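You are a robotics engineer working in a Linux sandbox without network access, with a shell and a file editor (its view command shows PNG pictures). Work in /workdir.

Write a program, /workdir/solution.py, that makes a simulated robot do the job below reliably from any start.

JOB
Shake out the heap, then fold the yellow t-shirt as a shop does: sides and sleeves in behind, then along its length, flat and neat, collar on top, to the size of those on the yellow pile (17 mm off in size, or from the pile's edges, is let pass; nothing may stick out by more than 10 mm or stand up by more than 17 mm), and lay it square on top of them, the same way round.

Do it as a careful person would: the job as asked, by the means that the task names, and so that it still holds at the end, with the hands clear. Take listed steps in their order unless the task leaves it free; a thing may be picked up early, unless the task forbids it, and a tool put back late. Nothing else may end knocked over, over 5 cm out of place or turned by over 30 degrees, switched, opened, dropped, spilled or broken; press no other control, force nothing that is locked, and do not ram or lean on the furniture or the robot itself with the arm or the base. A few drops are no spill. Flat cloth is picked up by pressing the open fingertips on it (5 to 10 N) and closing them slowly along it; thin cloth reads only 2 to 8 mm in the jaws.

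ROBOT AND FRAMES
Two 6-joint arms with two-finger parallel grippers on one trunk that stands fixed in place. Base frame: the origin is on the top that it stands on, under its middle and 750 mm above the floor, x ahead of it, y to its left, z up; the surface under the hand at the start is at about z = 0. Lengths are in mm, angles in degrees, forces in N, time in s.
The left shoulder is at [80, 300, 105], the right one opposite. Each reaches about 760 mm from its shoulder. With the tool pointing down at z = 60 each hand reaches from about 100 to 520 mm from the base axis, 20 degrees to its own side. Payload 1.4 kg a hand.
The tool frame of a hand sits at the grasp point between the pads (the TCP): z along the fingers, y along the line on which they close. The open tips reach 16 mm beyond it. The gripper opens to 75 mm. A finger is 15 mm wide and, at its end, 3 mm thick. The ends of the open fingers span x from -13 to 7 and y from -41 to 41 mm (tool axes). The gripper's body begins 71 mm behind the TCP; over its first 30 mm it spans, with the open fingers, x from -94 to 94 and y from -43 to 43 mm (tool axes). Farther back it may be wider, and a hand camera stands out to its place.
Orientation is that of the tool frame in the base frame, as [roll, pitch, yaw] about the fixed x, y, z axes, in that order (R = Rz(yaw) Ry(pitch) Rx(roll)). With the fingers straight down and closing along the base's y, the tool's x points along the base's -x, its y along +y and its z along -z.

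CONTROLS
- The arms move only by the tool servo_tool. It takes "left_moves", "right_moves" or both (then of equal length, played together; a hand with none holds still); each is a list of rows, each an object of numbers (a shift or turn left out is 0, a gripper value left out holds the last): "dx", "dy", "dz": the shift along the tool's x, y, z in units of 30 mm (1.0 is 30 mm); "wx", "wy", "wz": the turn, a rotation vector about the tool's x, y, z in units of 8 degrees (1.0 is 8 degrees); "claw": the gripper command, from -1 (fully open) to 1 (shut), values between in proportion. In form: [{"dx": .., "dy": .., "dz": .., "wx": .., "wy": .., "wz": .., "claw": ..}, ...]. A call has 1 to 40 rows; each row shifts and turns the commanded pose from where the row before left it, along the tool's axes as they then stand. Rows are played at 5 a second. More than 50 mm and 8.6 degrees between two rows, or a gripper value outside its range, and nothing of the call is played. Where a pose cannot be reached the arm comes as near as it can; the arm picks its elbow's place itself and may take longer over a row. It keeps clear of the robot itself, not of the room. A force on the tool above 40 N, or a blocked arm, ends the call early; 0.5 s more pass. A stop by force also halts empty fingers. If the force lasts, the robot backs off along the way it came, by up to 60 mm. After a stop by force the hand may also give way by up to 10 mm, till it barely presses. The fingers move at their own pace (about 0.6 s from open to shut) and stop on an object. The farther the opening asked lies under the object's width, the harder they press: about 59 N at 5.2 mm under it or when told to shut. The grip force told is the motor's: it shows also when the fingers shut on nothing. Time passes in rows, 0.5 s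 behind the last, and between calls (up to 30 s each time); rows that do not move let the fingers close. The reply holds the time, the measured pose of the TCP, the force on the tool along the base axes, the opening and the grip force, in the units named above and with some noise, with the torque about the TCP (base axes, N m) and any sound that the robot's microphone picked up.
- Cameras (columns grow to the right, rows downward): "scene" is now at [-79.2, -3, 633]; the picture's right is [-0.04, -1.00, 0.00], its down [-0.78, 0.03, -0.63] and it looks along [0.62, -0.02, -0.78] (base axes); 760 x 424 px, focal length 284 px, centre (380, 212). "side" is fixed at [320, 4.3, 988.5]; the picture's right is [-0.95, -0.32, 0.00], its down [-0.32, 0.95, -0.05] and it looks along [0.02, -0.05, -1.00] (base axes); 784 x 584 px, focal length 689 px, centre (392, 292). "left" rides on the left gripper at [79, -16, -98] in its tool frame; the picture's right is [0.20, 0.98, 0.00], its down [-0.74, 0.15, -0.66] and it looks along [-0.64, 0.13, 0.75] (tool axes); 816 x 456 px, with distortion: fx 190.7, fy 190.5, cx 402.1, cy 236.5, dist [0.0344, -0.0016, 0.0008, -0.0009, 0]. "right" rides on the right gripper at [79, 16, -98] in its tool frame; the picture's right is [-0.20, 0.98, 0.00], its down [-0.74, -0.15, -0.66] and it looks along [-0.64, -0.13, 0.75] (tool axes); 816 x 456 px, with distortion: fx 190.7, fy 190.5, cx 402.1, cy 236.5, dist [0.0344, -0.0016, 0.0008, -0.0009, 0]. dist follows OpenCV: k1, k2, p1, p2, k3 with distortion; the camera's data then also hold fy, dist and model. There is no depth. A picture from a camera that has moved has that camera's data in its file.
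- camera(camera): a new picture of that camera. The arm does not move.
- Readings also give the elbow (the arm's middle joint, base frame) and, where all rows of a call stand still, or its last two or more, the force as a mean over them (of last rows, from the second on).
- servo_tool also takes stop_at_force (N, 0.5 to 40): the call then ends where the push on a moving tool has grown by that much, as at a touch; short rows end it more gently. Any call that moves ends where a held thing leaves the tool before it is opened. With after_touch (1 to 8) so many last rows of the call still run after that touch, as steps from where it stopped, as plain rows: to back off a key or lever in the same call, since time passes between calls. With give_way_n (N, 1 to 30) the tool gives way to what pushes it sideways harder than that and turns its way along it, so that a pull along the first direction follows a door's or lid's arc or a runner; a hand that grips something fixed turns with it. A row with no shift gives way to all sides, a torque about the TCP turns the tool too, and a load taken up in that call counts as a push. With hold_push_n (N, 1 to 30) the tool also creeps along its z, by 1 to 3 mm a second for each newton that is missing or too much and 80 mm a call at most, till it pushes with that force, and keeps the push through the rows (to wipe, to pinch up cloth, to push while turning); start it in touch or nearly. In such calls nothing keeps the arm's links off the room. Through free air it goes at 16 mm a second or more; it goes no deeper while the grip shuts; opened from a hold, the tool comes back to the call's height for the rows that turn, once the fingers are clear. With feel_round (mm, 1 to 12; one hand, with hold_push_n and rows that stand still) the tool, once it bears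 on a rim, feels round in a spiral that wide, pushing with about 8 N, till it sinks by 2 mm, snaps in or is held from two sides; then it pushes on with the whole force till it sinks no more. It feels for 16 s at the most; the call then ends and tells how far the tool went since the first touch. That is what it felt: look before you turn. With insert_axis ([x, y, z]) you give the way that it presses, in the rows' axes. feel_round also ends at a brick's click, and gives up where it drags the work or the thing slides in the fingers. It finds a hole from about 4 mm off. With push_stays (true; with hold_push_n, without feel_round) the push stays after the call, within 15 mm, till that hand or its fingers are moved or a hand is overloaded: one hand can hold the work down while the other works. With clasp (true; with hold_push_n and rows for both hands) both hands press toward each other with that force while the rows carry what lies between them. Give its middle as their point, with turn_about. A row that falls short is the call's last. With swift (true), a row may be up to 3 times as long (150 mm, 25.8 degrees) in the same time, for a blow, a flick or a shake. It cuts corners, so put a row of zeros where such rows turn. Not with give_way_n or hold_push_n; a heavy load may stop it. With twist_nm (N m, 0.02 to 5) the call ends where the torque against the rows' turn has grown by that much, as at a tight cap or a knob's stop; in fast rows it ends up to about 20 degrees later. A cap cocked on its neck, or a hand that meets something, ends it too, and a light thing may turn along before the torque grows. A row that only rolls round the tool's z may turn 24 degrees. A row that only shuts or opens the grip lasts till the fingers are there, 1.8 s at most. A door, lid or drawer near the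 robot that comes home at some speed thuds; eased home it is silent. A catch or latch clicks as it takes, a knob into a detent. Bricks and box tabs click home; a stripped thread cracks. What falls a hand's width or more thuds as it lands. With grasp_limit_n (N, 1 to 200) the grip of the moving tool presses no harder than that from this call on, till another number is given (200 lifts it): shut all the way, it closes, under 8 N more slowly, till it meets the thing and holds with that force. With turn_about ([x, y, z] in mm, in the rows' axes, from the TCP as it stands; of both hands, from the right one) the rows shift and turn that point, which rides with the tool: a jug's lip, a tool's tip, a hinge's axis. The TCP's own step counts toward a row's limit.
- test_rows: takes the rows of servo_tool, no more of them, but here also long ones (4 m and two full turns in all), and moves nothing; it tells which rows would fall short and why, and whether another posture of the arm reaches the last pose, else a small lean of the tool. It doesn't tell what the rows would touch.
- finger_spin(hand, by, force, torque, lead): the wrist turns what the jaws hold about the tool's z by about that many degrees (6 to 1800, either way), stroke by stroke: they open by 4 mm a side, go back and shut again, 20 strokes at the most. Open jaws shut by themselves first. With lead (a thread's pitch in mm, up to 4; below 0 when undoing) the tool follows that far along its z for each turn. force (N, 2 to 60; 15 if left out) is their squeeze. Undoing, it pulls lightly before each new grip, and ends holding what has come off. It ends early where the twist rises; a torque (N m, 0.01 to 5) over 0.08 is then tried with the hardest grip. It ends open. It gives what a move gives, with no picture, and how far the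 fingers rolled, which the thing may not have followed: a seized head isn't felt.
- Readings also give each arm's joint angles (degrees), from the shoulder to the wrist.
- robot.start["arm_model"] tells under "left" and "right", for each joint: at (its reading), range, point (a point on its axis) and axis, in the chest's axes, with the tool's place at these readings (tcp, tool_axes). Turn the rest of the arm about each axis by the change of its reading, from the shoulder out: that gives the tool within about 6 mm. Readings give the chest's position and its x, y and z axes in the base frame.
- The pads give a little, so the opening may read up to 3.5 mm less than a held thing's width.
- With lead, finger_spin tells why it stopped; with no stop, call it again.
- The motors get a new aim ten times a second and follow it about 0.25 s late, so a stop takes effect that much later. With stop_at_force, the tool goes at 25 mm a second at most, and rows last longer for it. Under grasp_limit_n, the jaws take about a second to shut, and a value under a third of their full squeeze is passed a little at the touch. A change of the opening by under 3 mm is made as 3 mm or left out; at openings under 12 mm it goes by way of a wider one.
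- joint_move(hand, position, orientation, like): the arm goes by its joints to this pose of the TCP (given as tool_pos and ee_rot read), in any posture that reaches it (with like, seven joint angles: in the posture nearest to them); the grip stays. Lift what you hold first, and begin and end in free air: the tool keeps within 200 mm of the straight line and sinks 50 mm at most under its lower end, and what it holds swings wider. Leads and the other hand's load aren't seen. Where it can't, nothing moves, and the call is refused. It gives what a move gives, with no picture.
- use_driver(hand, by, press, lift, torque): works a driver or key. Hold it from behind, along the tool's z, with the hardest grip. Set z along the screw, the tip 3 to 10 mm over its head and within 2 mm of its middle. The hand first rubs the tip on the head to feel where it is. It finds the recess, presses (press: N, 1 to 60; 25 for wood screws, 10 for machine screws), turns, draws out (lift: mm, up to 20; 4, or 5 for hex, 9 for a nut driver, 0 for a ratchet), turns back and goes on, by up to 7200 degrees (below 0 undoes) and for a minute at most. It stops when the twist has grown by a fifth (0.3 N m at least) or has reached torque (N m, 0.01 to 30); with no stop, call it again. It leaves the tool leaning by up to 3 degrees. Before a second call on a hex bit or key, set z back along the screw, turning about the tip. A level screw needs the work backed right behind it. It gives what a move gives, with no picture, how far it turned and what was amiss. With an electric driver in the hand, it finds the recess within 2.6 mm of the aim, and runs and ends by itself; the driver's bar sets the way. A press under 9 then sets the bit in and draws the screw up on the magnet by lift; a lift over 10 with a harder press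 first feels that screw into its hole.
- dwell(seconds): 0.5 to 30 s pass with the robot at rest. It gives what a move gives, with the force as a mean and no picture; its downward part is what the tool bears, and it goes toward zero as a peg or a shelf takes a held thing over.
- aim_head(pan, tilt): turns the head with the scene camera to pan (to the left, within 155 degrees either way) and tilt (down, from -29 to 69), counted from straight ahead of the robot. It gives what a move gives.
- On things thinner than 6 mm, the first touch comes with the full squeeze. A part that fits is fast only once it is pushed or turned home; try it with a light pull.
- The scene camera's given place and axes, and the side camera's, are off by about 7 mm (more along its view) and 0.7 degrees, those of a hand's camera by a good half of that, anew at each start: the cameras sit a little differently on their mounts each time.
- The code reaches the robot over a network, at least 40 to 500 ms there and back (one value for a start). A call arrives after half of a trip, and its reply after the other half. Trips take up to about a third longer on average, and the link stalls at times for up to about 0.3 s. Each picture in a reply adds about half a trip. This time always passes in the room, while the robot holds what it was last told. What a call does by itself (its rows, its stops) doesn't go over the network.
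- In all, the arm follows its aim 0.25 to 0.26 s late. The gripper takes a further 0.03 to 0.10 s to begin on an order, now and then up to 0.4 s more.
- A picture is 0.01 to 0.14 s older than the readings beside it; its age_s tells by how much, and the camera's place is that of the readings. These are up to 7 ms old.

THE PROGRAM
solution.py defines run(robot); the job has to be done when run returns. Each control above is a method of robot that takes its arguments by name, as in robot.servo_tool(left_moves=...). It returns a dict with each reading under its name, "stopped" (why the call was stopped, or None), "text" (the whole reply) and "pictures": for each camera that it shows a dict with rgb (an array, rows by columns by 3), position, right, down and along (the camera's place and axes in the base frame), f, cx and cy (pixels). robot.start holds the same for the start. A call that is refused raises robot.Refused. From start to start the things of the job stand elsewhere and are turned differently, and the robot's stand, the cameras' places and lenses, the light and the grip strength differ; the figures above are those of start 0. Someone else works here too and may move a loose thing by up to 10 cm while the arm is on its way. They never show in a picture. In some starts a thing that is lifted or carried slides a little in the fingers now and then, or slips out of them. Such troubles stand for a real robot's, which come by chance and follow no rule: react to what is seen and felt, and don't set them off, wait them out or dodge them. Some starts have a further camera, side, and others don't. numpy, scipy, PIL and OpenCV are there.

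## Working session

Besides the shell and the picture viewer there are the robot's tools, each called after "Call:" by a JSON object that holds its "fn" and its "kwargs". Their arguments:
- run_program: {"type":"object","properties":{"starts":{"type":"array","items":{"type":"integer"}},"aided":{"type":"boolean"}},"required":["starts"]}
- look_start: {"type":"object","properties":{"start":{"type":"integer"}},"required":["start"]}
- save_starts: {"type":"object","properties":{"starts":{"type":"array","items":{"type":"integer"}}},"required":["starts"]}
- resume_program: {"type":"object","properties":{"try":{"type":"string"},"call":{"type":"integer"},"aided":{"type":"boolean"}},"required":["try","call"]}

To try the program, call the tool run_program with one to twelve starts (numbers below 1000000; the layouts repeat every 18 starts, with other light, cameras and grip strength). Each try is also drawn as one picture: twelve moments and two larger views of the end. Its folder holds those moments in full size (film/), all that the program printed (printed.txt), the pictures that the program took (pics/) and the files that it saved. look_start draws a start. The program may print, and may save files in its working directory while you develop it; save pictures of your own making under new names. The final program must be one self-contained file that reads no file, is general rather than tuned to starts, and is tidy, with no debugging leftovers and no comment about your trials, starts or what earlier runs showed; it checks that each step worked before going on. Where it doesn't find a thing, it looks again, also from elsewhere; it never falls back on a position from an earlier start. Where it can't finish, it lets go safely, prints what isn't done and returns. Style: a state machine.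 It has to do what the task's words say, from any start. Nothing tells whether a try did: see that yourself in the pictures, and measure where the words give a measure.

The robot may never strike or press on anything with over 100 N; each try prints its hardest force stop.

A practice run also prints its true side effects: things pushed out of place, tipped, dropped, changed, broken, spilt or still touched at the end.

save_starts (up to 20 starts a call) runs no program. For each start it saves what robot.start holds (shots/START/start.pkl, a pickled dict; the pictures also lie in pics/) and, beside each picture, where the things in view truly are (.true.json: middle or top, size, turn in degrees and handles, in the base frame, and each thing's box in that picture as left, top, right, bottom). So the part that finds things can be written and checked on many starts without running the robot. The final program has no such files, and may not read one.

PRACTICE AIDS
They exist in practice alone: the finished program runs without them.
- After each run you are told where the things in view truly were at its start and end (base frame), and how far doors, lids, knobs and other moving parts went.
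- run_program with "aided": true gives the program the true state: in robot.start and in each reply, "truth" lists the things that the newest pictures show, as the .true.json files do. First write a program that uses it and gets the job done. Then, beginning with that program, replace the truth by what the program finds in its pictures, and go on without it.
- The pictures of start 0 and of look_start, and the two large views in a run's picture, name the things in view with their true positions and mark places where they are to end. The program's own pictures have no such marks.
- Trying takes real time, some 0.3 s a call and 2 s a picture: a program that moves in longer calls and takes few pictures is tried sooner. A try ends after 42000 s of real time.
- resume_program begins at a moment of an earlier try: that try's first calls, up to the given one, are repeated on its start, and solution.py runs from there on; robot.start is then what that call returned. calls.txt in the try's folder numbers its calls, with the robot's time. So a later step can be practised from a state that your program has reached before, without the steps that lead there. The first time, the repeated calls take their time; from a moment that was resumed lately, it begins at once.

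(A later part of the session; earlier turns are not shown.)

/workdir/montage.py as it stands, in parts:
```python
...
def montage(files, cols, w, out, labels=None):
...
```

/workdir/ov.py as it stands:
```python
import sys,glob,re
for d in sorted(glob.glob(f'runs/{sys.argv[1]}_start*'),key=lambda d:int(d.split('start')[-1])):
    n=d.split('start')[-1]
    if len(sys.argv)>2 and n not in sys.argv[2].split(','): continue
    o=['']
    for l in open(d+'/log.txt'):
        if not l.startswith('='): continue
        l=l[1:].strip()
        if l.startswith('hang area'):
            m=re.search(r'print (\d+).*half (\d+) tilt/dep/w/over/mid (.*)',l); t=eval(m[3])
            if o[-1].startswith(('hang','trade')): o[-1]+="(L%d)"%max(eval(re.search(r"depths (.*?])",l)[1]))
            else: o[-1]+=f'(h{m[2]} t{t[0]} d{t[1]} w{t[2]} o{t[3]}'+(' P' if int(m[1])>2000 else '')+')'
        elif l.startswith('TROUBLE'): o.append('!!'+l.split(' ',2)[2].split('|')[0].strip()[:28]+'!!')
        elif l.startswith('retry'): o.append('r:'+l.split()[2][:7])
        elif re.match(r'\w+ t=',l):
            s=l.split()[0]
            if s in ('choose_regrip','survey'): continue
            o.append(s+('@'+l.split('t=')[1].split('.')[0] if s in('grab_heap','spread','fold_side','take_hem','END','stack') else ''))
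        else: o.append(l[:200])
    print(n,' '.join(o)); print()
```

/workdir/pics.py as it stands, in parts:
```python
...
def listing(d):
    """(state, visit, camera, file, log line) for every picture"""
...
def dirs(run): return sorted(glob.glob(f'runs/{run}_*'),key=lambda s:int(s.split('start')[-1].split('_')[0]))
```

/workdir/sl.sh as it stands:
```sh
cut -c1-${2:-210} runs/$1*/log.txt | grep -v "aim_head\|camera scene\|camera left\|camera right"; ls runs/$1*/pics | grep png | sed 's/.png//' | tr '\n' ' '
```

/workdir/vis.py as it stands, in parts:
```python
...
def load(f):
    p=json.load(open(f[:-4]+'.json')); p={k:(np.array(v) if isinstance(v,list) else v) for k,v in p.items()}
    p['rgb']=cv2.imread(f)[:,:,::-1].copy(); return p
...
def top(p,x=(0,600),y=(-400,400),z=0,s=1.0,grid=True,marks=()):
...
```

```bash
cd /workdir; python ov.py 046; for s in 126 127 132; do echo == $s; sed -n '/= check_spread/,$p' runs/046_start$s/log.txt | cut -c1-230 | grep -v "aim_head\|camera left\|camera right"; done | head -230
```

```text
126  park_tray park_tray grab_heap@23 hang(L358) hang(L431) stretch(h232 t24 d194 w252 o94 P) trade(L291) stretch(h179 t-14 d245 w276 o2) lay_lower_edge(h179 t0 d246 w276 o0) take_hem@127 hem half 141(h145 t0 d402 w210 o135 P) spread@143 check_spread spread [428, 155, 184, 202, 3] [115, -8] fold_side@153 fold_side@177 fold_length check_folded fetch_tray fetch_tray stack@248 check_stack return_tray END@324

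127  park_tray grab_heap@11 hang(L347) hang(L414) stretch(h223 t22 d206 w276 o77 P) trade(L304) stretch(h198 t-8 d267 w276 o7) lay_lower_edge(h198 t8 d303 w282 o7) take_hem@126 hem half 142(h146 t8 d394 w234 o110 P) spread@153 check_spread spread [413, 156, 210, 194, 3] [114, 9] fold_side@164 fold_side@186 fold_length check_folded fetch_tray fetch_tray stack@255 check_stack return_tray END@346

129  park_tray park_tray grab_heap@25 hang(L318) hang(L479) stretch(h238 t30 d213 w288 o68) trade(L359) stretch(h192 t0 d246 w276 o3) lay_lower_edge(h192 t0 d227 w258 o6) take_hem@127 hem half 138(h142 t10 d386 w234 o124) turn_over !!a move ended short of its go!! park_tray grab_heap@156 hang(L224) hang(L523) r:move stretch !!a move ended short of its go!! park_tray grab_heap@244 STOP END@244

130  park_tray park_tray grab_heap@22 hang(L238) hang(L400) stretch(h221 t-4 d249 w294 o-3) lay_lower_edge(h221 t0 d225 w270 o9) take_hem@97 hem half 137(h141 t-6 d352 w252 o77 P) trade(L410) stretch(h234 t-24 d158 w276 o39) trade(L256) stretch(h192 t12 d222 w222 o146 P) trade(L253) stretch(h220 t-36 d186 w348 o10) trade(L274) stretch(h194 t-20 d162 w240 o26) trade STOP END@230

131  park_tray park_tray grab_heap@23 hang(L272) hang(L538) stretch(h174 t-34 d107 w324 o62) trade(L211) stretch(h161 t-40 d277 w252 o76 P) trade(L416) stretch(h223 t-24 d116 w330 o11) trade(L229) stretch(h171 t-30 d90 w198 o177) trade(L242) stretch(h237 t-24 d125 w312 o62) trade(L258) stretch(h179 t-18 d69 w300 o45) trade STOP END@246

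132  park_tray grab_heap@10 hang(L415) hang(L419) stretch(h217 t28 d179 w306 o18 P) trade(L253) stretch(h161 t26 d102 w276 o78) trade(L186) hang(L468) stretch(h220 t40 d188 w234 o34) trade(L242) stretch(h134 t22 d76 w282 o-6) trade(L122) hang(L484) stretch(h210 t2 d271 w294 o1) lay_lower_edge(h210 t-4 d263 w276 o6) take_hem@261 hem half 133(h140 t8 d379 w258 o81 P) spread@277 check_spread spread [428, 153, 206, 198, -1] [117, -10] fold_side@293 fold_side@315 fold_length check_folded fetch_tray fetch_tray stack@375 check_stack return_tray STOP END@452

134  park_tray grab_heap@9 hang(L234) hang(L486) stretch(h193 t-2 d285 w276 o7) lay_lower_edge(h193 t0 d250 w258 o9) take_hem@82 hem half 133(h140 t0 d321 w264 o42 P) lay_lower_edge(h140 t40 d276 w204 o52 P) take_hem@111 hem half 116 stretch(h179 t-6 d272 w204 o19) trade(L392) stretch(h222 t-40 d156 w228 o24) trade(L229) stretch(h162 t-10 d77 w216 o55) trade(L121) hang(L448) stretch(h219 t12 d131 w228 o149) trade STOP END@234

136  park_tray park_tray grab_heap@31 hang(L337) hang(L494) stretch(h199 t22 d252 w240 o91 P) trade(L344) stretch(h217 t2 d216 w276 o5) lay_lower_edge(h217 t2 d251 w300 o-4) take_hem@154 hem half 141(h145 t-4 d392 w240 o82 P) spread@178 check_spread spread [449, 161, 202, 256, 8] [116, -10] fold_side@190 r:clear r:clear r:clear !!no clear way for the arm!! fold_side@227 r:clear r:clear r:clear !!no clear way for the arm!! fold_side@263 r:clear r:clear r:clear !!no clear way for the arm!! STOP END@294

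137  park_tray park_tray grab_heap@22 hang(L335) hang(L355) hang(L410) stretch(h222 t-40 d162 w270 o65) trade(L351) stretch(h181 t40 d309 w234 o81) trade(L491) stretch(h214 t-6 d212 w240 o30) lay_lower_edge(h214 t-2 d224 w246 o21) take_hem@166 hem half 193 stretch(h263 t18 d232 w240 o77) trade(L351) stretch(h239 t0 d238 w294 o-3) lay_lower_edge(h239 t0 d223 w282 o-3) take_hem@230 hem half 137(h141 t26 d393 w228 o38) lay_lower_edge(h141 t0 d413 w168 o75) take_hem@268 hem half 119(h140 t8 d423 w216 o35 P) trade STOP END@283

138  park_tray park_tray grab_heap@23 hang(L352) hang(L409) stretch(h221 t34 d149 w300 o13) trade(L266) stretch(h120 t-8 d289 w264 o-6) lay_lower_edge(h120 t-40 d256 w174 o72) take_hem@118 !!the hem does not lie open!! park_tray grab_heap@127 hang(L262) hang(L456) stretch(h263 t-18 d237 w282 o84) trade(L342) stretch(h231 t-4 d237 w288 o8) lay_lower_edge(h231 t4 d236 w294 o-3) take_hem@248 hem half 139(h143 t-22 d384 w222 o58) turn_over !!a move ended short of its go!! park_tray grab_heap@286 STOP END@286

139  park_tray grab_heap@9 hang(L236) hang(L516) stretch(h221 t2 d277 w294 o4) lay_lower_edge(h221 t-4 d257 w276 o12) take_hem@78 hem half 141(h145 t-14 d378 w258 o80 P) spread@102 check_spread spread [432, 158, 220, 204, 1] [109, 12] fold_side@112 fold_side@132 fold_length r:clear r:clear r:clear !!no clear way for the arm!! fold_length r:clear r:clear r:clear !!no clear way for the arm!! fold_length r:clear r:clear r:clear !!no clear way for the arm!! STOP END@236

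142  park_tray grab_heap@9 hang(L466) hang(L443) stretch(h242 t40 d173 w306 o70 P) trade(L261) stretch(h217 t-4 d195 w282 o4) trade(L296) stretch(h203 t-14 d198 w258 o101 P) trade(L258) stretch(h211 t0 d199 w282 o3) lay_lower_edge(h211 t4 d186 w276 o2) take_hem@179 hem half 139(h143 t20 d337 w246 o4 P) lay_lower_edge(h143 t-40 d286 w138 o111) take_hem@203 !!the hem does not lie open!! park_tray grab_heap@212 hang(L326) hang STOP END@253

== 126
= check_spread t=151.5 #88
 #89 [2020s t=] camera side  [[132,-161,3],[127,138,4],[408,195,1],[446,-189,1]] n[547,22,2] open 0.91 top 33.0
 #91 [2021s t=] camera scene  [[132,-161,3],[127,138,4],[408,195,1],[446,-189,1]] n[547,22,2] open 0.91 top 33.0
=   spread [428, 155, 184, 202, 3] [115, -8]
= fold_side t=153.1 #91
 #92 [2022s t=] camera scene  [[132,-161,3],[127,138,4],[408,195,1],[446,-189,1]] n[547,22,2] open 0.91 top 33.0
 #93 [2028s t=157.6]    | l14 [423,189,50] e[1,1,2] a[5,0,3] F[2,-1,1] g30.4/0 | r14 [157,155,51] e[1,0,3] a[-10,2,-12] F[-2,-6,-2] g30.1/0
    match left [404, 185] offset [18, 10]
    match right [138, 144] offset [8, 12]
 #96 [2055s t=160.1]    | l6 [423,193,20] e[1,-2,15] a[5,0,3] F[2,-1,8] g30.4/0 | r6 [147,157,23] e[1,1,23] a[-10,2,-12] F[4,4,9] g30.1/1
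 #97 [2156s t=166.6]    | l3 [424,192,19] e[3,-5,15] a[5,0,3] F[1,0,7] g1.8/59 | r3 [143,155,24] e[-1,-1,21] a[-10,2,-12] F[2,-1,7] g2.2/59
 #98 [2204s t=169.8]    | l11 [432,27,31] e[1,1,3] a[12,12,3] F[-7,6,-1] g1.8/60 | r11 [154,28,30] e[1,3,2] a[-11,20,-12] F[0,0,1] g2.2/59
 #99 [2302s t=177.8]    | l12 [331,322,227] e[1,2,-3] a[26,2,4] F[1,-2,-2] g21.8/0 | r12 [330,-320,231] e[0,0,1] a[26,-2,-4] F[-2,1,-4] g22.0/0
= fold_side t=177.8 #99
 #100 [2303s t=] camera scene  [[128,-158,2],[131,24,21],[421,36,17],[445,-189,1]] n[542,27,2] open 0.71 top 33.0
 #101 [2309s t=181.9]    | l14 [172,-139,51] e[-1,-1,3] a[0,0,14] F[0,-1,1] g30.8/0 | r14 [437,-171,50] e[1,-1,2] a[10,0,1] F[-4,-1,-1] g31.0/0
    match right [429, -182] offset [22, -2]
    match left [154, -149] offset [12, 10]
 #104 [2347s t=184.6]    | l7 [167,-139,24] e[1,0,24] a[0,0,14] F[2,-2,10] g29.9/1 | r7 [452,-181,19] e[1,2,15] a[10,0,1] F[3,1,7] g31.0/0
 #105 [2496s t=195.5]    | l3 [166,-139,23] e[1,0,21] a[0,0,14] F[0,2,6] g4.0/8 | r3 [453,-180,19] e[3,6,18] a[10,0,1] F[0,0,7] g2.2/59
 #106 [2544s t=198.8]    | l12 [161,-25,30] e[1,-1,2] a[1,-18,14] F[-1,-1,0] g3.7/7 | r12 [440,14,30] e[0,1,2] a[25,-7,1] F[-1,-2,1] g2.2/59
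 #107 [2647s t=206.9]    | l12 [327,320,230] e[-3,0,0] a[26,2,4] F[-3,-1,-4] g21.8/0 | r12 [332,-320,229] e[2,0,-1] a[26,-2,-4] F[2,0,2] g22.2/0
= fold_length t=206.9 #107
 #108 [2649s t=] camera side  [[124,-29,20],[130,13,22],[417,36,17],[441,-3,15]] n[539,22,2] open 0.47 top 36.0
 #109 [2650s t=] camera scene  [[124,-29,20],[130,13,22],[417,36,17],[441,-3,15]] n[539,22,2] open 0.47 top 36.0
 #110 [2652s t=211.1]    | l14 [158,75,49] e[2,-2,1] a[4,-26,-92] F[1,-1,2] g33.9/0 | r14 [190,-74,50] e[1,0,2] a[0,26,100] F[1,1,2] g34.3/0
    match left [144, 66] offset [18, 2]
    match right [171, -73] offset [12, 26]
 #113 [2672s t=213.4]    | l5 [165,61,22] e[3,-6,12] a[4,-26,-92] F[-1,3,12] g33.7/0 | r5 [185,-43,27] e[2,4,16] a[0,26,100] F[-1,-4,14] g34.3/0
 #114 [2709s t=215.8]    | l3 [163,62,21] e[4,-12,9] a[4,-26,-92] F[-1,2,5] g2.0/36 | r3 [185,-42,27] e[5,9,11] a[0,26,100] F[0,-2,5] g3.7/59
 #115 [2781s t=221.1]    | l22 [388,87,78] e[2,-4,2] a[-3,-27,-92] F[-4,0,-1] g2.0/36 | r22 [402,-55,79] e[1,5,3] a[-3,29,100] F[-6,-2,-1] g3.1/59
 #116 [2784s t=] camera scene  [[345,-7,46],[350,37,50],[298,21,18],[323,-18,11]] n[417,8,2] open 0.2 top 77.0
    fold neck end [137, 322, 300] strip [422, 78]
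 #117 [2817s t=226.3]    | l21 [331,320,230] e[1,0,0] a[26,2,4] F[2,0,3] g22.2/0 | r21 [332,-319,232] e[2,1,2] a[26,-2,-4] F[0,-1,-1] g22.0/0
= check_folded t=226.3 #117
 #118 [2818s t=] camera side  [[381,2,37],[389,38,36],[303,22,18],[326,-18,11]] n[417,8,1] open 0.21 top 49.0
 #119 [2819s t=] camera scene  [[381,2,37],[389,38,36],[303,22,18],[326,-18,11]] n[417,8,1] open 0.21 top 49.0
= fetch_tray t=226.3 #119
 #120 [2820s t=228.7]    | l5 [272,321,398] e[2,1,-2] a[62,6,5] F[0,-1,-1] g22.2/0 | r5 [270,-320,401] e[0,0,1] a[62,-6,-5] F[0,-1,3] g22.0/0
 #122 [2822s t=] camera scene  [[381,2,37],[389,38,36],[303,22,18],[326,-18,11]] n[417,8,1] open 0.21 top 49.0
 #124 [2823s t=] camera scene  [[381,2,37],[389,38,36],[303,22,18],[326,-18,11]] n[417,8,1] open 0.21 top 49.0
 #126 [2825s t=] camera scene  [[381,2,37],[389,38,36],[303,22,18],[326,-18,11]] n[417,8,1] open 0.21 top 49.0
 #127 [2827s t=237.2]    | r11 [346,-541,68] e[-1,0,2] a[8,16,0] F[-1,3,-1] g22.0/0
 #129 [2829s t=239.0]    | r4 [347,-551,29] e[0,-1,4] a[10,16,0] F[1,-1,1] g22.0/0
 #130 [2831s t=240.4]    | r2 [347,-545,28] e[1,-1,3] a[8,16,0] F[-4,4,0] g5.1/56
 #131 [2835s t=243.3]    | r11 [399,-368,28] e[5,-8,2] a[0,16,0] F[2,-3,1] g4.8/24
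 #132 [2837s t=245.0]    | r5 [394,-377,150] e[0,3,0] a[10,16,0] F[-2,1,-2] g15.8/0
= fetch_tray t=245.0 #132
 #133 [2838s t=247.1]    | l7 [272,321,400] e[2,1,0] a[62,6,5] F[0,0,0] g22.2/0 | r7 [271,-317,400] e[1,3,0] a[62,-6,-5] F[1,-2,-1] g15.8/0
 #135 [2840s t=] camera scene  [[381,2,37],[389,38,36],[303,22,18],[326,-18,11]] n[417,8,1] open 0.21 top 49.0
= stack t=248.6 #135
 #136 [2840s t=249.9]    | l1 [272,321,400] e[2,1,0] a[62,6,5] F[-1,0,0] g22.2/0 | r1 [271,-317,400] e[1,3,0] a[62,-6,-5] F[0,0,0] g15.8/0
 #138 [2842s t=] camera scene  [[381,2,37],[389,38,36],[303,22,18],[326,-18,11]] n[417,8,1] open 0.21 top 49.0
 #139 [2844s t=254.8]    | r13 [434,-188,209] e[0,0,1] a[30,-13,92] F[-2,-3,-2] g74.8/0
 #141 [2849s t=261.0]    | l26 [316,-116,128] e[2,-1,1] a[34,-61,-61] F[1,-1,1] g75.0/0 | r26 [272,-319,400] e[2,1,0] a[62,-6,-5] F[0,0,-1] g74.8/0
 #143 [2852s t=264.6]    | l13 [272,320,397] e[2,0,-3] a[62,6,5] F[1,-2,2] g75.0/0
 #144 [2855s t=268.1]    | l14 [482,-156,102] e[3,-1,1] a[19,-43,-88] F[4,-4,2] g42.0/0 | r14 [490,-320,103] e[2,1,2] a[4,22,92] F[-3,0,-1] g41.8/0
    match left [461, -166] offset [24, -4]
    match right [466, -320] offset [27, -9]
 #147 [2859s t=272.3]    | l14 [333,321,229] e[3,1,-1] a[26,2,4] F[3,0,3] g42.0/0 | r14 [332,-318,231] e[2,2,1] a[26,-2,-4] F[2,0,1] g41.8/0
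 #149 [2860s t=] camera scene  [[381,2,37],[389,38,36],[303,22,18],[326,-18,11]] n[417,8,1] open 0.21 top 49.0
 #150 [2863s t=277.6]    | l14 [287,64,64] e[1,-2,2] a[6,-22,-85] F[2,-1,2] g42.0/0 | r14 [302,-94,64] e[2,-2,2] a[2,22,95] F[0,1,2] g41.8/0
    match left [268, 70] offset [18, 6]
    match right [282, -83] offset [20, 10]
 #153 [2891s t=280.6]    | l8 [290,69,22] e[4,-7,15] a[6,-22,-85] F[-1,1,9] g42.0/0 | r8 [303,-70,24] e[1,2,16] a[2,22,95] F[-1,-1,12] g41.8/0
 #154 [2956s t=283.7]    | l4 [290,70,22] e[8,-13,13] a[6,-22,-85] F[-1,1,6] g7.7/43 | r4 [308,-67,25] e[8,8,15] a[2,22,95] F[-1,0,7] g4.0/59
    bundle [np.float64(168.0)] 68.65406976744185
 #155 [3064s t=288.8]    | l21 [260,-174,269] e[-1,-3,-1] a[50,-27,-88] F[1,7,-6] g7.3/40 | r21 [270,-338,269] e[0,5,-1] a[57,21,92] F[1,3,-4] g3.5/60
 #156 [3069s t=] camera side  [[327,-301,67],[326,-212,88],[279,-229,269],[304,-276,239]] n[299,-264,142] open 0.13 top 282.0
 #157 [3173s t=292.8]    | l15 [457,-171,89] e[-1,-6,7] a[22,-35,-88] F[2,-5,2] g7.0/39 | r15 [466,-332,86] e[-1,5,4] a[9,22,92] F[-6,2,-1] g3.3/59
 #158 [3180s t=] camera side  [[325,-306,48],[315,-207,64],[471,-228,82],[456,-273,57]] n[364,-265,73] open 0.2 top 105.0
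 #159 [3190s t=] camera scene  [[325,-306,47],[315,-207,64],[472,-228,82],[456,-273,58]] n[364,-265,73] open 0.2 top 106.0
 #160 [3244s t=297.9]    | l19 [271,319,400] e[1,-1,0] a[62,6,5] F[0,-2,3] g22.4/0 | r19 [271,-318,400] e[1,2,0] a[62,-6,-5] F[0,-2,0] g21.6/0
= check_stack t=297.9 #160
 #161 [3245s t=] camera side  [[325,-306,47],[315,-206,64],[497,-231,53],[462,-272,65]] n[363,-263,72] open 0.26 top 90.0
 #163 [3247s t=] camera scene  [[325,-306,47],[315,-206,64],[497,-231,53],[462,-272,65]] n[363,-263,72] open 0.26 top 90.0
 #164 [3249s t=303.3]    | r13 [434,-187,209] e[0,2,1] a[30,-13,92] F[-3,-3,-4] g75.0/0
 #166 [3254s t=309.6]    | l26 [316,-115,130] e[2,1,3] a[34,-61,-61] F[0,-1,1] g75.0/0 | r26 [270,-318,401] e[0,2,1] a[62,-6,-5] F[0,0,1] g75.0/0
 #168 [3257s t=313.2]    | l13 [270,322,399] e[0,2,-1] a[62,6,5] F[0,-2,-1] g75.0/0
= return_tray t=313.2 #168
 #169 [3262s t=315.7]    | r9 [393,-357,68] e[1,1,2] a[-1,16,2] F[-3,1,-2] g21.6/0
 #171 [3286s t=317.5]    | r4 [394,-370,29] e[1,2,4] a[-1,16,2] F[3,-1,1] g21.6/0
 #172 [3300s t=318.8]    | r2 [394,-368,26] e[1,-2,1] a[-1,16,2] F[-5,2,1] g5.1/55
 #173 [3319s t=320.6]    | r5 [403,-449,27] e[-2,2,1] a[4,18,20] F[-6,4,0] g5.5/25
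 #174 [3328s t=322.5]    | r6 [414,-470,149] e[1,-1,-1] a[25,26,20] F[4,-4,4] g16.5/0
 #175 [3329s t=324.8]    | l8 [270,321,399] e[0,1,-1] a[62,6,5] F[0,-2,-1] g75.0/0 | r8 [271,-320,402] e[1,0,2] a[62,-6,-5] F[0,-2,-4] g16.5/0
= END t=324.8 real 3329
== 127
= check_spread t=162.6 #78
 #79 [2214s t=] camera side  [[120,-154,3],[116,144,7],[467,204,2],[477,-144,3]] n[527,22,-21] open 0.92 top 23.0
 #81 [2216s t=] camera scene  [[120,-154,3],[116,144,7],[467,204,2],[477,-144,3]] n[527,22,-21] open 0.92 top 23.0
=   spread [413, 156, 210, 194, 3] [114, 9]
= fold_side t=164.7 #81
 #82 [2216s t=] camera scene  [[120,-154,3],[116,144,7],[467,204,2],[477,-144,3]] n[527,22,-21] open 0.92 top 23.0
 #83 [2219s t=169.8]    | l14 [428,213,49] e[1,1,1] a[5,0,3] F[-1,0,0] g29.9/0 | r14 [139,138,50] e[0,-2,2] a[0,0,1] F[0,2,1] g29.9/0
    match left [424, 219] offset [3, -10]
    match right [137, 157] offset [4, -9]
 #86 [2239s t=173.1]    | l6 [429,209,18] e[2,0,14] a[5,0,3] F[1,-1,8] g29.9/0 | r6 [142,149,21] e[0,0,21] a[0,0,1] F[0,-2,7] g29.9/0
 #87 [2349s t=179.6]    | l3 [429,205,19] e[3,-4,17] a[5,0,3] F[-1,0,8] g5.1/6 | r3 [141,147,20] e[-1,-1,21] a[0,0,1] F[1,-1,6] g2.0/53
 #88 [2406s t=182.9]    | l12 [440,6,33] e[2,-2,5] a[14,11,3] F[-8,6,-1] g2.7/53 | r12 [149,23,30] e[0,-3,2] a[0,23,1] F[0,0,1] g2.0/53
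 #89 [2433s t=186.4]    | l12 [331,321,228] e[1,1,-2] a[26,2,4] F[1,-2,0] g21.8/0 | r12 [332,-318,231] e[2,2,1] a[26,-2,-4] F[-1,0,-3] g21.8/0
= fold_side t=186.4 #89
 #90 [2433s t=] camera scene  [[115,-149,2],[120,16,16],[477,14,20],[473,-142,3]] n[523,24,-21] open 0.69 top 36.0
 #91 [2437s t=190.9]    | l14 [159,-143,52] e[2,0,4] a[-10,-3,17] F[2,-4,2] g30.6/0 | r14 [446,-157,49] e[1,0,1] a[10,0,-1] F[-2,-2,0] g30.9/0
    match right [441, -148] offset [8, -16]
    match left [154, -132] offset [2, -10]
 #94 [2463s t=194.7]    | l6 [156,-144,24] e[1,-1,23] a[-10,-3,17] F[2,-1,8] g30.6/1 | r6 [451,-162,18] e[2,3,16] a[10,0,-1] F[0,0,8] g29.9/0
 #95 [2587s t=201.4]    | l3 [154,-143,24] e[0,-2,20] a[-10,-3,17] F[0,1,6] g2.7/53 | r3 [453,-159,19] e[7,9,19] a[10,0,-1] F[0,0,7] g4.8/8
 #96 [2635s t=204.5]    | l11 [151,-30,31] e[3,-2,3] a[-9,-21,17] F[0,-1,2] g2.7/53 | r11 [441,0,33] e[2,0,5] a[19,-12,-1] F[-3,-4,0] g4.4/7
 #97 [2727s t=212.7]    | l12 [330,321,229] e[0,1,-1] a[26,2,4] F[0,-2,2] g21.8/0 | r12 [332,-318,229] e[2,2,-1] a[26,-2,-4] F[0,0,-3] g22.4/0
= fold_length t=212.7 #97
 #98 [2728s t=] camera side  [[115,-33,25],[119,1,16],[473,9,20],[461,-31,18]] n[522,14,-19] open 0.45 top 48.0
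 #99 [2729s t=] camera scene  [[115,-33,25],[119,1,16],[473,9,20],[461,-31,18]] n[522,14,-19] open 0.45 top 48.0
 #100 [2732s t=217.6]    | l14 [130,68,51] e[-1,0,3] a[3,-26,-94] F[-1,-1,2] g33.7/0 | r14 [132,-78,49] e[3,0,1] a[1,26,98] F[1,3,1] g34.3/0
    match left [129, 79] offset [4, -3]
    match right [122, -62] offset [3, -16]
 #103 [2746s t=220.5]    | l4 [135,67,21] e[1,-8,10] a[3,-26,-94] F[-1,1,6] g33.7/0 | r4 [127,-73,18] e[3,5,8] a[1,26,98] F[-1,0,5] g34.3/0
 #104 [2789s t=223.5]    | l4 [135,72,20] e[3,-12,8] a[1,-21,-94] F[2,-2,4] g2.0/36 | r4 [129,-70,20] e[7,13,12] a[0,21,98] F[1,-1,5] g3.1/53
 #105 [2853s t=227.9]    | l17 [376,78,78] e[-2,2,2] a[-4,-27,-94] F[-2,1,-1] g2.0/36 | r17 [388,-67,77] e[1,3,1] a[-6,27,98] F[4,1,2] g3.1/53
 #106 [2859s t=] camera scene  [[396,-13,89],[359,5,69],[391,15,18],[379,-25,17]] n[453,19,2] open 0.25 top 90.0
    overhang, seen neck 338.0
    fold neck end [125, 416, 385] strip [417, 77]
 #107 [2904s t=234.0]    | l23 [333,320,228] e[3,0,-2] a[26,2,4] F[0,-1,-2] g21.8/0 | r23 [333,-319,231] e[3,1,1] a[26,-2,-4] F[-1,0,-1] g21.8/0
= check_folded t=234.0 #107
 #108 [2905s t=] camera side  [[530,-9,-13],[519,5,-8],[418,14,11],[415,-33,15]] n[476,24,2] open 0.26 top 41.0
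 #109 [2906s t=] camera scene  [[530,-9,-13],[519,5,-8],[418,14,11],[415,-33,15]] n[476,24,2] open 0.26 top 41.0
= fetch_tray t=234.0 #109
 #110 [2907s t=237.1]    | l5 [271,321,399] e[1,1,-1] a[62,6,5] F[0,-2,-3] g21.8/0 | r5 [270,-320,403] e[0,0,3] a[62,-6,-5] F[1,2,2] g21.8/0
 #112 [2909s t=] camera scene  [[530,-9,-13],[519,5,-8],[418,14,11],[415,-33,15]] n[476,24,2] open 0.26 top 41.0
 #113 [2912s t=242.8]    | r11 [326,-553,68] e[2,1,2] a[7,15,-6] F[-4,5,-1] g21.8/0
 #115 [2914s t=245.2]    | r4 [328,-542,28] e[3,0,3] a[7,15,-6] F[1,0,2] g21.8/0
 #116 [2915s t=246.4]    | r2 [328,-538,26] e[2,-1,1] a[4,16,-6] F[-3,4,0] g6.1/17
 #117 [2920s t=249.7]    | r12 [388,-346,26] e[7,-10,0] a[0,16,0] F[-4,1,-1] g5.1/27
 #118 [2922s t=251.6]    | r5 [384,-354,149] e[4,1,-1] a[8,16,0] F[-1,1,-3] g16.3/0
= fetch_tray t=251.6 #118
 #119 [2923s t=253.8]    | l7 [271,321,399] e[1,1,-1] a[62,6,5] F[0,-1,-1] g21.8/0 | r7 [274,-318,399] e[4,2,-1] a[62,-6,-5] F[-1,-2,2] g16.3/0
 #121 [2925s t=] camera scene  [[530,-9,-13],[519,5,-8],[418,14,11],[415,-33,15]] n[476,24,2] open 0.26 top 41.0
= stack t=255.4 #121
 #122 [2926s t=257.1]    | l1 [271,321,399] e[1,1,-1] a[62,6,5] F[0,-1,0] g21.8/0 | r1 [273,-318,400] e[3,2,0] a[62,-6,-5] F[0,-1,0] g16.3/0
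 #124 [2928s t=] camera scene  [[530,-9,-13],[519,5,-8],[418,14,11],[415,-33,15]] n[476,24,2] open 0.26 top 41.0
 #125 [2930s t=262.8]    | r14 [434,-166,210] e[0,-2,2] a[31,-12,93] F[-4,-3,-3] g74.5/0
 #127 [2935s t=269.6]    | l26 [315,-92,127] e[3,2,0] a[36,-60,-59] F[0,-4,1] g74.8/0 | r26 [271,-320,399] e[1,0,-1] a[62,-6,-5] F[0,1,0] g74.5/0
 #129 [2939s t=273.5]    | l12 [274,321,400] e[4,1,0] a[62,6,5] F[1,-2,-3] g74.8/0
 #130 [2942s t=277.6]    | l14 [466,-151,105] e[2,0,4] a[16,-39,-87] F[0,1,0] g41.8/0 | r14 [478,-310,102] e[1,1,1] a[1,22,93] F[-1,1,0] g41.5/0
    match left [462, -141] offset [-3, -9]
    match right [470, -294] offset [-3, -18]
 #133 [2948s t=282.5]    | l14 [331,321,226] e[1,1,-4] a[26,2,4] F[-1,-1,-2] g41.8/0 | r14 [333,-319,230] e[3,1,0] a[26,-2,-4] F[1,-1,2] g41.5/0
 #135 [2950s t=] camera scene  [[530,-9,-13],[519,5,-8],[418,14,11],[415,-33,15]] n[476,24,2] open 0.26 top 41.0
 #136 [2953s t=288.6]    | l14 [301,84,63] e[0,1,1] a[6,-22,-85] F[-1,2,-1] g41.8/0 | r14 [314,-80,62] e[0,0,0] a[2,22,95] F[1,-1,0] g41.5/0
    match left [303, 91] offset [4, -8]
    match right [317, -62] offset [0, -18]
 #139 [2976s t=292.0]    | l7 [311,82,18] e[3,-2,12] a[6,-22,-85] F[-1,2,9] g41.8/0 | r7 [319,-78,18] e[2,2,12] a[2,22,95] F[0,0,9] g41.5/0
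 #140 [3078s t=298.5]    | l3 [318,78,20] e[13,-7,15] a[6,-22,-85] F[0,2,6] g6.5/24 | r3 [307,-80,16] e[-8,2,14] a[2,22,95] F[-3,-3,10] g2.7/10
    bundle [np.float64(212.73648648648648)] 70.69476744186046
 #141 [3163s t=303.6]    | l20 [235,-157,269] e[0,-2,-1] a[50,-26,-87] F[1,5,-4] g6.1/22 | r20 [243,-329,268] e[0,3,-2] a[72,20,85] F[0,2,0] g2.4/8
 #142 [3169s t=] camera side  [[276,-334,55],[262,-203,56],[261,-234,141],[268,-310,143]] n[242,-230,87] open 0.1 top 281.0
 #143 [3257s t=309.7]    | l23 [431,-148,85] e[-2,-4,3] a[18,-29,-87] F[1,-4,1] g6.1/21 | r23 [442,-317,82] e[1,4,0] a[14,22,93] F[-4,1,-1] g1.4/53
 #144 [3263s t=] camera side  [[271,-335,39],[266,-183,48],[317,-217,64],[314,-300,72]] n[266,-201,69] open 0.24 top 94.0
 #145 [3274s t=] camera scene  [[271,-335,39],[266,-183,48],[317,-217,64],[314,-300,72]] n[266,-201,69] open 0.24 top 94.0
 #146 [3304s t=315.7]    | l19 [270,322,399] e[0,2,-1] a[62,6,5] F[0,-2,-1] g21.4/0 | r19 [271,-319,400] e[1,1,0] a[62,-6,-5] F[0,0,4] g21.4/0
= check_stack t=315.7 #146
 #147 [3305s t=] camera side  [[271,-335,39],[266,-183,47],[316,-217,64],[313,-300,72]] n[265,-201,67] open 0.26 top 89.0
 #149 [3306s t=] camera scene  [[271,-335,39],[266,-183,47],[316,-217,64],[313,-300,72]] n[265,-201,67] open 0.26 top 89.0
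 #150 [3309s t=322.2]    | r14 [435,-164,209] e[1,0,1] a[31,-12,93] F[-3,-2,-2] g75.1/0
 #152 [3314s t=328.9]    | l26 [311,-93,128] e[0,0,2] a[36,-60,-59] F[0,0,4] g75.1/0 | r26 [271,-320,399] e[1,0,-1] a[62,-6,-5] F[0,0,0] g75.1/0
 #154 [3317s t=332.7]    | l12 [271,320,397] e[1,0,-3] a[62,6,5] F[0,-1,-4] g75.1/0
= return_tray t=332.7 #154
 #155 [3319s t=335.4]    | r9 [379,-362,66] e[3,0,0] a[-1,16,3] F[4,-2,2] g21.8/0
 #157 [3321s t=337.6]    | r4 [378,-347,27] e[3,0,2] a[-1,16,3] F[1,0,2] g21.8/0
 #158 [3325s t=338.9]    | r2 [378,-343,25] e[3,-2,0] a[-1,16,3] F[-1,0,0] g6.5/19
 #159 [3345s t=342.2]    | r12 [318,-535,27] e[2,0,1] a[4,16,-6] F[-2,6,-1] g5.4/26
 #160 [3347s t=344.3]    | r6 [317,-555,148] e[3,-1,-2] a[24,13,-6] F[-1,4,-2] g15.6/0
 #161 [3349s t=346.8]    | l8 [269,320,398] e[-1,0,-2] a[62,6,5] F[0,1,2] g75.1/0 | r8 [270,-319,397] e[0,1,-3] a[62,-6,-5] F[-1,-2,2] g15.6/0
= END t=346.8 real 3349
== 132
= check_spread t=291.3 #150
 #151 [3754s t=] camera side  [[119,-153,2],[135,146,7],[421,177,1],[444,-178,1]] n[546,-4,3] open 0.92 top 31.0
 #153 [3755s t=] camera scene  [[119,-153,2],[135,146,7],[421,177,1],[444,-178,1]] n[546,-4,3] open 0.92 top 31.0
=   spread [428, 153, 206, 198, -1] [117, -10]
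= fold_side t=293.1 #153
 #154 [3756s t=] camera scene  [[119,-153,2],[135,146,7],[421,177,1],[444,-178,1]] n[546,-4,3] open 0.92 top 31.0
 #155 [3759s t=297.8]    | l14 [426,192,50] e[3,0,2] a[10,0,-1] F[0,0,3] g30.2/0 | r14 [167,148,50] e[2,1,2] a[0,0,-5] F[-3,-7,-1] g29.8/0
    match left [423, 178] offset [12, 12]
    match right [150, 135] offset [16, 8]
 #158 [3771s t=300.6]    | l6 [437,190,20] e[2,0,16] a[10,0,-1] F[2,-1,9] g30.0/0 | r6 [166,145,21] e[-1,2,21] a[0,0,-5] F[2,2,9] g30.0/0
 #159 [3829s t=307.0]    | l3 [438,186,20] e[4,-5,17] a[10,0,-1] F[1,0,6] g4.1/7 | r3 [166,143,21] e[-2,3,20] a[0,0,-5] F[1,1,7] g2.2/56
 #160 [3856s t=310.4]    | l12 [433,-11,33] e[0,-2,5] a[18,12,-1] F[-6,7,0] g1.9/56 | r12 [167,22,30] e[1,0,2] a[2,23,-5] F[0,1,2] g2.2/56
 #161 [3876s t=315.0]    | l12 [328,319,229] e[-2,-1,-1] a[26,2,4] F[-2,-1,-5] g21.8/0 | r12 [332,-320,230] e[2,0,0] a[26,-2,-4] F[-2,1,-4] g22.1/0
= fold_side t=315.0 #161
 #162 [3877s t=] camera scene  [[115,-148,2],[136,10,15],[422,9,20],[443,-178,1]] n[546,-4,3] open 0.69 top 37.0
 #163 [3880s t=319.2]    | l14 [162,-138,51] e[3,0,3] a[0,0,6] F[1,-2,0] g31.0/0 | r14 [446,-184,50] e[5,0,2] a[10,0,-1] F[5,1,1] g31.2/0
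    match right [425, -192] offset [21, 2]
    match left [147, -149] offset [6, 4]
 #166 [3897s t=322.6]    | l6 [156,-145,20] e[3,0,20] a[0,0,6] F[2,-4,10] g31.0/0 | r6 [449,-189,19] e[3,1,15] a[10,0,-1] F[1,0,7] g31.0/0
 #167 [3951s t=329.1]    | l3 [154,-145,20] e[4,0,21] a[0,0,6] F[2,2,7] g1.9/56 | r3 [450,-186,19] e[8,6,17] a[10,0,-1] F[1,-1,7] g5.8/7
 #168 [3980s t=332.5]    | l12 [155,-34,29] e[1,1,1] a[0,-18,6] F[-1,-1,0] g1.9/56 | r12 [451,-15,38] e[4,1,10] a[22,-9,-1] F[-4,-5,1] g3.1/56
 #169 [3998s t=335.9]    | l12 [331,322,233] e[1,2,3] a[26,2,4] F[-3,-1,-4] g21.8/0 | r12 [328,-321,229] e[-2,-1,-1] a[26,-2,-4] F[-2,1,-3] g22.1/0
= fold_length t=335.9 #169
 #170 [3999s t=] camera side  [[117,-32,26],[133,-2,15],[420,7,19],[447,-35,29]] n[543,-9,3] open 0.47 top 52.0
 #171 [3999s t=] camera scene  [[117,-32,26],[133,-2,15],[420,7,19],[447,-35,29]] n[543,-9,3] open 0.47 top 52.0
 #172 [4002s t=340.6]    | l15 [135,56,51] e[3,-4,3] a[2,-26,-97] F[0,0,1] g33.8/0 | r15 [141,-83,50] e[2,0,2] a[2,26,95] F[0,-1,0] g34.1/0
    match left [127, 55] offset [0, 15]
    match right [121, -85] offset [12, 14]
 #175 [4011s t=343.1]    | l4 [129,70,18] e[2,-1,7] a[2,-26,-97] F[-1,3,10] g33.8/0 | r4 [136,-67,19] e[4,4,7] a[2,26,95] F[-2,-3,4] g34.1/0
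 #176 [4030s t=345.3]    | l3 [127,64,17] e[2,-7,10] a[0,-21,-97] F[-1,2,7] g2.2/50 | r3 [138,-65,19] e[9,10,10] a[2,26,95] F[0,-1,4] g3.6/56
 #177 [4068s t=350.3]    | l20 [394,65,78] e[3,0,2] a[-9,-24,-97] F[3,-2,0] g2.2/50 | r20 [400,-82,76] e[2,4,0] a[0,30,95] F[-5,-1,-1] g3.6/56
 #178 [4070s t=] camera scene  [[399,-37,85],[409,-2,62],[342,4,18],[377,-42,24]] n[466,-6,4] open 0.25 top 85.0
    fold neck end [126, 337, 317] strip [423, 78]
 #179 [4089s t=356.0]    | l22 [335,319,228] e[5,-1,-2] a[26,2,4] F[-3,0,-3] g22.1/0 | r22 [332,-319,228] e[2,1,-2] a[26,-2,-4] F[0,1,0] g21.6/0
= check_folded t=356.0 #179
 #180 [4090s t=] camera side  [[479,-45,11],[448,-13,11],[352,1,19],[403,-45,15]] n[474,2,4] open 0.25 top 48.0
 #181 [4091s t=] camera scene  [[479,-45,11],[448,-13,11],[352,1,19],[403,-45,15]] n[474,2,4] open 0.25 top 48.0
= fetch_tray t=356.0 #181
 #182 [4092s t=358.6]    | l5 [274,322,402] e[4,2,2] a[62,6,5] F[0,0,-4] g22.1/0 | r5 [272,-319,397] e[2,1,-3] a[62,-6,-5] F[0,0,2] g21.6/0
 #184 [4093s t=] camera scene  [[479,-45,11],[448,-13,11],[352,1,19],[403,-45,15]] n[474,2,4] open 0.25 top 48.0
 #185 [4095s t=364.0]    | r12 [387,-519,66] e[4,-1,0] a[9,20,19] F[-6,5,-1] g21.6/0
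 #187 [4097s t=366.0]    | r4 [388,-520,27] e[4,-1,2] a[9,20,19] F[-2,2,2] g21.6/1
 #188 [4099s t=367.2]    | r2 [385,-515,22] e[3,-1,-3] a[9,20,19] F[5,-4,-1] g7.2/26
 #189 [4102s t=369.6]    | r8 [405,-386,22] e[12,-11,-4] a[0,16,0] F[4,-2,0] g6.5/21
 #190 [4104s t=371.5]    | r5 [394,-395,149] e[0,0,-1] a[12,16,0] F[3,0,0] g15.8/0
= fetch_tray t=371.5 #190
 #191 [4105s t=373.7]    | l7 [272,322,404] e[2,2,4] a[62,6,5] F[0,0,-1] g22.1/0 | r7 [276,-323,398] e[6,-3,-2] a[62,-6,-5] F[0,-2,-3] g15.8/0
 #193 [4106s t=] camera scene  [[479,-45,11],[448,-13,11],[352,1,19],[403,-45,15]] n[474,2,4] open 0.25 top 48.0
= stack t=375.1 #193
 #194 [4107s t=376.5]    | l1 [272,322,405] e[2,2,5] a[62,6,5] F[0,0,0] g22.1/0 | r1 [275,-322,399] e[5,-2,-1] a[62,-6,-5] F[0,-1,-1] g15.8/0
 #196 [4108s t=] camera scene  [[479,-45,11],[448,-13,11],[352,1,19],[403,-45,15]] n[474,2,4] open 0.25 top 48.0
 #197 [4111s t=381.8]    | r13 [451,-231,210] e[3,-3,2] a[30,-14,89] F[3,2,2] g74.9/0
 #199 [4115s t=388.4]    | l27 [329,-153,125] e[2,-2,-1] a[34,-61,-61] F[0,-1,2] g74.9/0 | r27 [274,-319,398] e[4,1,-2] a[62,-6,-5] F[0,0,-1] g74.9/0
 #201 [4118s t=392.4]    | l14 [269,320,400] e[-1,0,0] a[62,6,5] F[0,-2,3] g74.9/0
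```

View /workdir/runs/046_start126/film.png

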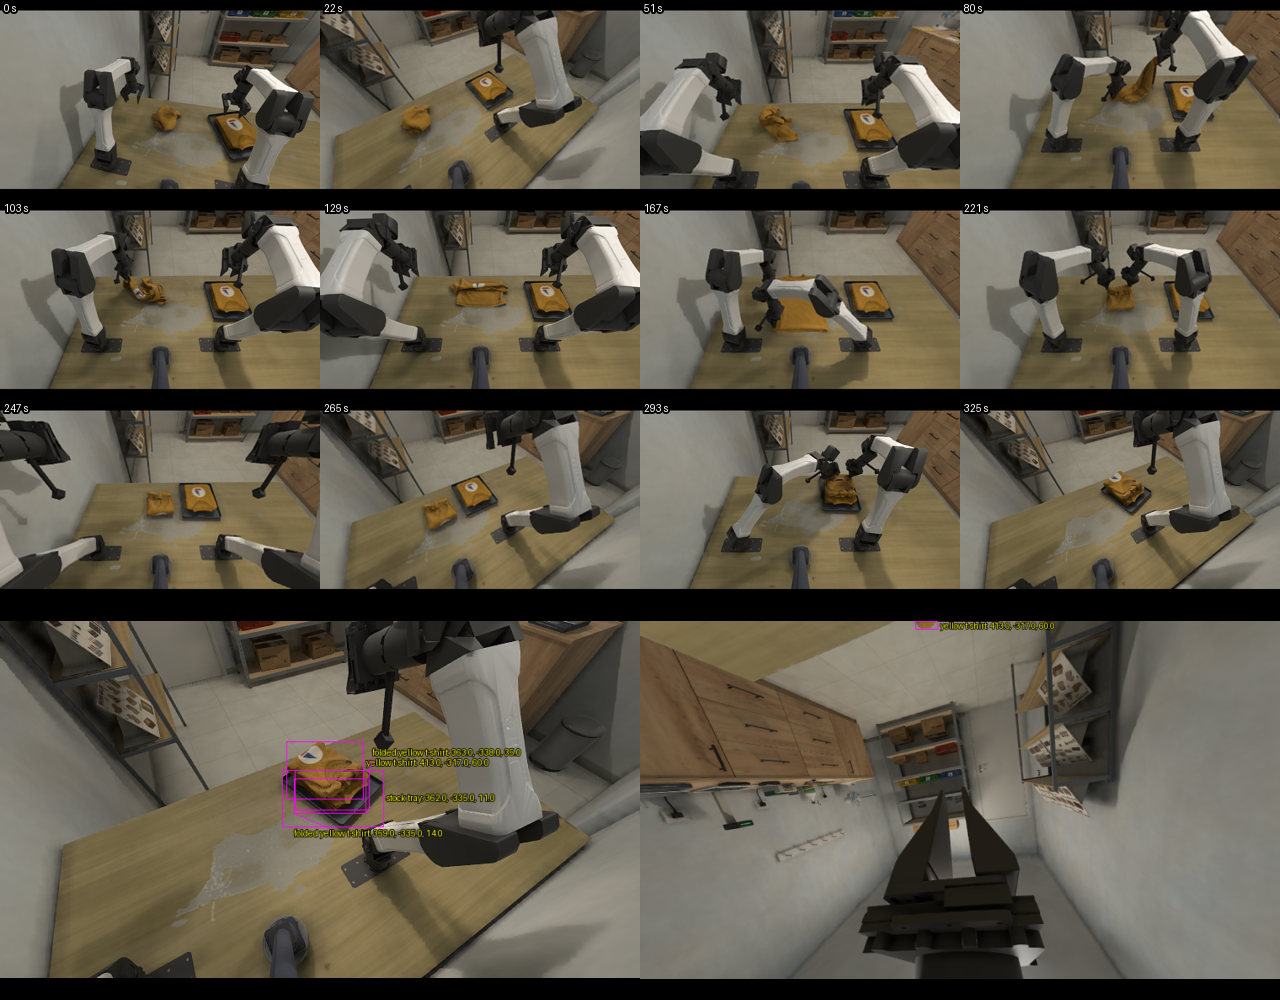

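```bash
cd /workdir; cat vis.py pics.py montage.py; for s in 126 127 132; do ls runs/046_start$s/pics | grep png | sed 's/.png//' | tail -42| tr '\n' ' '; echo; done
```

```text
import numpy as np, cv2, json, glob
def load(f):
    p=json.load(open(f[:-4]+'.json')); p={k:(np.array(v) if isinstance(v,list) else v) for k,v in p.items()}
    p['rgb']=cv2.imread(f)[:,:,::-1].copy(); return p
def project(p,P):
    d=np.asarray(P,float)-p['position']; z=d@p['along']; z=np.where(z>1,z,np.nan)
    x=d@p['right']/z; y=d@p['down']/z
    if 'dist' in p:
        k1,k2,p1,p2,k3=p['dist']; r2=x*x+y*y; s=1+k1*r2+k2*r2*r2
        s=np.where(r2<9,s,np.nan)
        x,y=x*s+2*p1*x*y+p2*(r2+2*x*x), y*s+p1*(r2+2*y*y)+2*p2*x*y
    return np.stack([p['cx']+p['f']*x,p['cy']+p.get('fy',p['f'])*y],-1)
def top(p,x=(0,600),y=(-400,400),z=0,s=1.0,grid=True,marks=()):
    X,Y=np.meshgrid(np.arange(x[1],x[0],-s),np.arange(y[1],y[0],-s),indexing='ij')
    uv=np.nan_to_num(project(p,np.stack([X,Y,np.full_like(X,z,dtype=float)],-1)),nan=-100).astype(np.float32)
    im=cv2.remap(p['rgb'][:,:,::-1],uv[...,0],uv[...,1],cv2.INTER_CUBIC)
    if grid:
        for gx in range(int(np.ceil(x[0]/100))*100,x[1]+1,100):
            for gy in range(int(np.ceil(y[0]/100))*100,y[1]+1,100):
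                cv2.drawMarker(im,(int((y[1]-gy)/s),int((x[1]-gx)/s)),(255,255,255) if gy else (255,255,0),0,7)
    for m in marks: cv2.circle(im,(int((y[1]-m[1])/s),int((x[1]-m[0])/s)),3,(255,0,255),-1)
    return im
"""pictures of a run by state: usage pics.py RUN STATE CAMERA which(last/first/all) [starts] [max]"""
import sys,glob,re,cv2,numpy as np
from montage import montage
from vis import load,top
def listing(d):
    """(state, visit, camera, file, log line) for every picture"""
    files={c:sorted(glob.glob(d+f'/pics/*_{c}.png'))[1:] for c in ('scene','side','left','right')}
    out=[]; state=None; visit=0
    for l in open(d+'/log.txt'):
        m=re.match(r'= (\w+) t=',l)
        if m: state=m[1]; visit+=1
        m=re.search(r'\] camera (\w+)',l)
        if m and files[m[1]]: out.append((state,visit,m[1],files[m[1]].pop(0),l))
    return out
def dirs(run): return sorted(glob.glob(f'runs/{run}_*'),key=lambda s:int(s.split('start')[-1].split('_')[0]))
import sys, cv2, numpy as np
def montage(files, cols, w, out, labels=None):
    ims=[]
    for i,f in enumerate(files):
        im=cv2.imread(f) if isinstance(f,str) else f
        h=int(im.shape[0]*w/im.shape[1]); im=cv2.resize(im,(w,h),interpolation=cv2.INTER_AREA if w<im.shape[1] else cv2.INTER_CUBIC)
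        lab=labels[i] if labels else (f[-30:] if isinstance(f,str) else str(i))
        cv2.putText(im,str(lab),(4,14),0,0.45,(0,0,0),3);cv2.putText(im,str(lab),(4,14),0,0.45,(255,255,255),1)
        ims.append(im)
    H=max(i.shape[0] for i in ims)
    ims=[np.pad(i,((0,H-i.shape[0]),(0,0),(0,0))) for i in ims]
    while len(ims)%cols: ims.append(np.zeros_like(ims[0]))
    cv2.imwrite(out,np.vstack([np.hstack(ims[i:i+cols]) for i in range(0,len(ims),cols)]))
if __name__=='__main__':
    montage(sys.argv[4:],int(sys.argv[2]),int(sys.argv[3]),sys.argv[1])
086_scene 088_scene 092_scene 094_left 095_right 102_scene 105_side 107_scene 108_scene 110_left 111_right 118_scene 120_right 121_left 128_side 129_scene 131_left 132_right 137_scene 139_side 140_scene 143_scene 145_scene 147_scene 149_right 157_scene 160_scene 162_right 164_left 168_left 169_right 172_scene 174_left 175_right 180_side 182_side 183_scene 185_side 187_scene 189_right 191_left 195_right 
061_scene 063_right 076_scene 078_scene 082_scene 084_left 085_right 093_scene 096_side 098_scene 099_scene 101_left 102_right 108_scene 110_right 111_left 118_side 119_scene 121_left 122_right 127_scene 129_side 130_scene 133_scene 135_right 143_scene 146_scene 148_right 150_left 154_left 155_right 158_scene 160_left 161_right 166_side 168_side 169_scene 171_side 173_scene 175_right 177_left 181_right 
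137_scene 140_scene 142_left 155_scene 157_scene 160_scene 162_left 163_right 170_scene 172_side 175_scene 176_scene 178_left 179_right 185_scene 187_right 188_left 194_side 195_scene 197_left 198_right 202_scene 204_side 205_scene 208_scene 210_right 217_scene 220_scene 222_right 224_left 227_left 228_right 232_scene 234_left 235_right 240_side 242_side 243_scene 245_side 247_scene 249_right 251_left 
```

```bash
cd /workdir; cat > stages.py <<'E'
"""stages.py RUN [starts]: top views of the stages of folding for each start -> v/a.png"""
import sys,os
from pics import *
run=sys.argv[1]; starts=[int(x) for x in sys.argv[2].split(',')] if len(sys.argv)>2 and sys.argv[2] else None
want=sys.argv[3].split(',') if len(sys.argv)>3 else ['check_spread','fold_length','check_folded','check_stack']
ims=[];lab=[]
for d in dirs(run):
    n=int(d.split('start')[-1].split('_')[0])
    if starts and n not in starts: continue
    L=listing(d); row=[]
    for st in want:
        vs=sorted({e[1] for e in L if e[0]==st})
        if not vs: row.append(None); continue
        es=[e for e in L if e[1]==vs[-1]]
        if st=='check_stack':
            e=[e for e in es if e[2]=='right'] 
            if not e: row.append(None); continue
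            p=load(e[0][3]); c=p['position']; row.append((top(p,(int(c[0])-170,int(c[0])+170),(int(c[1])-170,int(c[1])+170),60,1.0),f'{n} {st}'))
        else:
            e=[e for e in es if e[2]=='side'] or [e for e in es if e[2]=='scene']
            if not e: row.append(None); continue
            row.append((top(load(e[0][3]),(80,600),(-260,260),8,1.4),f'{n} {st}'))
    if row[0] is None: continue
    for r in row:
        ims.append(np.zeros((370,370,3),np.uint8) if r is None else np.clip(r[0]*1.25,0,255).astype(np.uint8)); lab.append('' if r is None else r[1])
cols=len(want) if len(ims)<=len(want)*4 else 2*len(want)
if os.path.exists('v/a.png'): os.remove('v/a.png')
montage(ims,cols,min(380,1600//cols),'v/a.png',lab)
E
python stages.py 046 126,127,132,139
```

```text
(no output)
```

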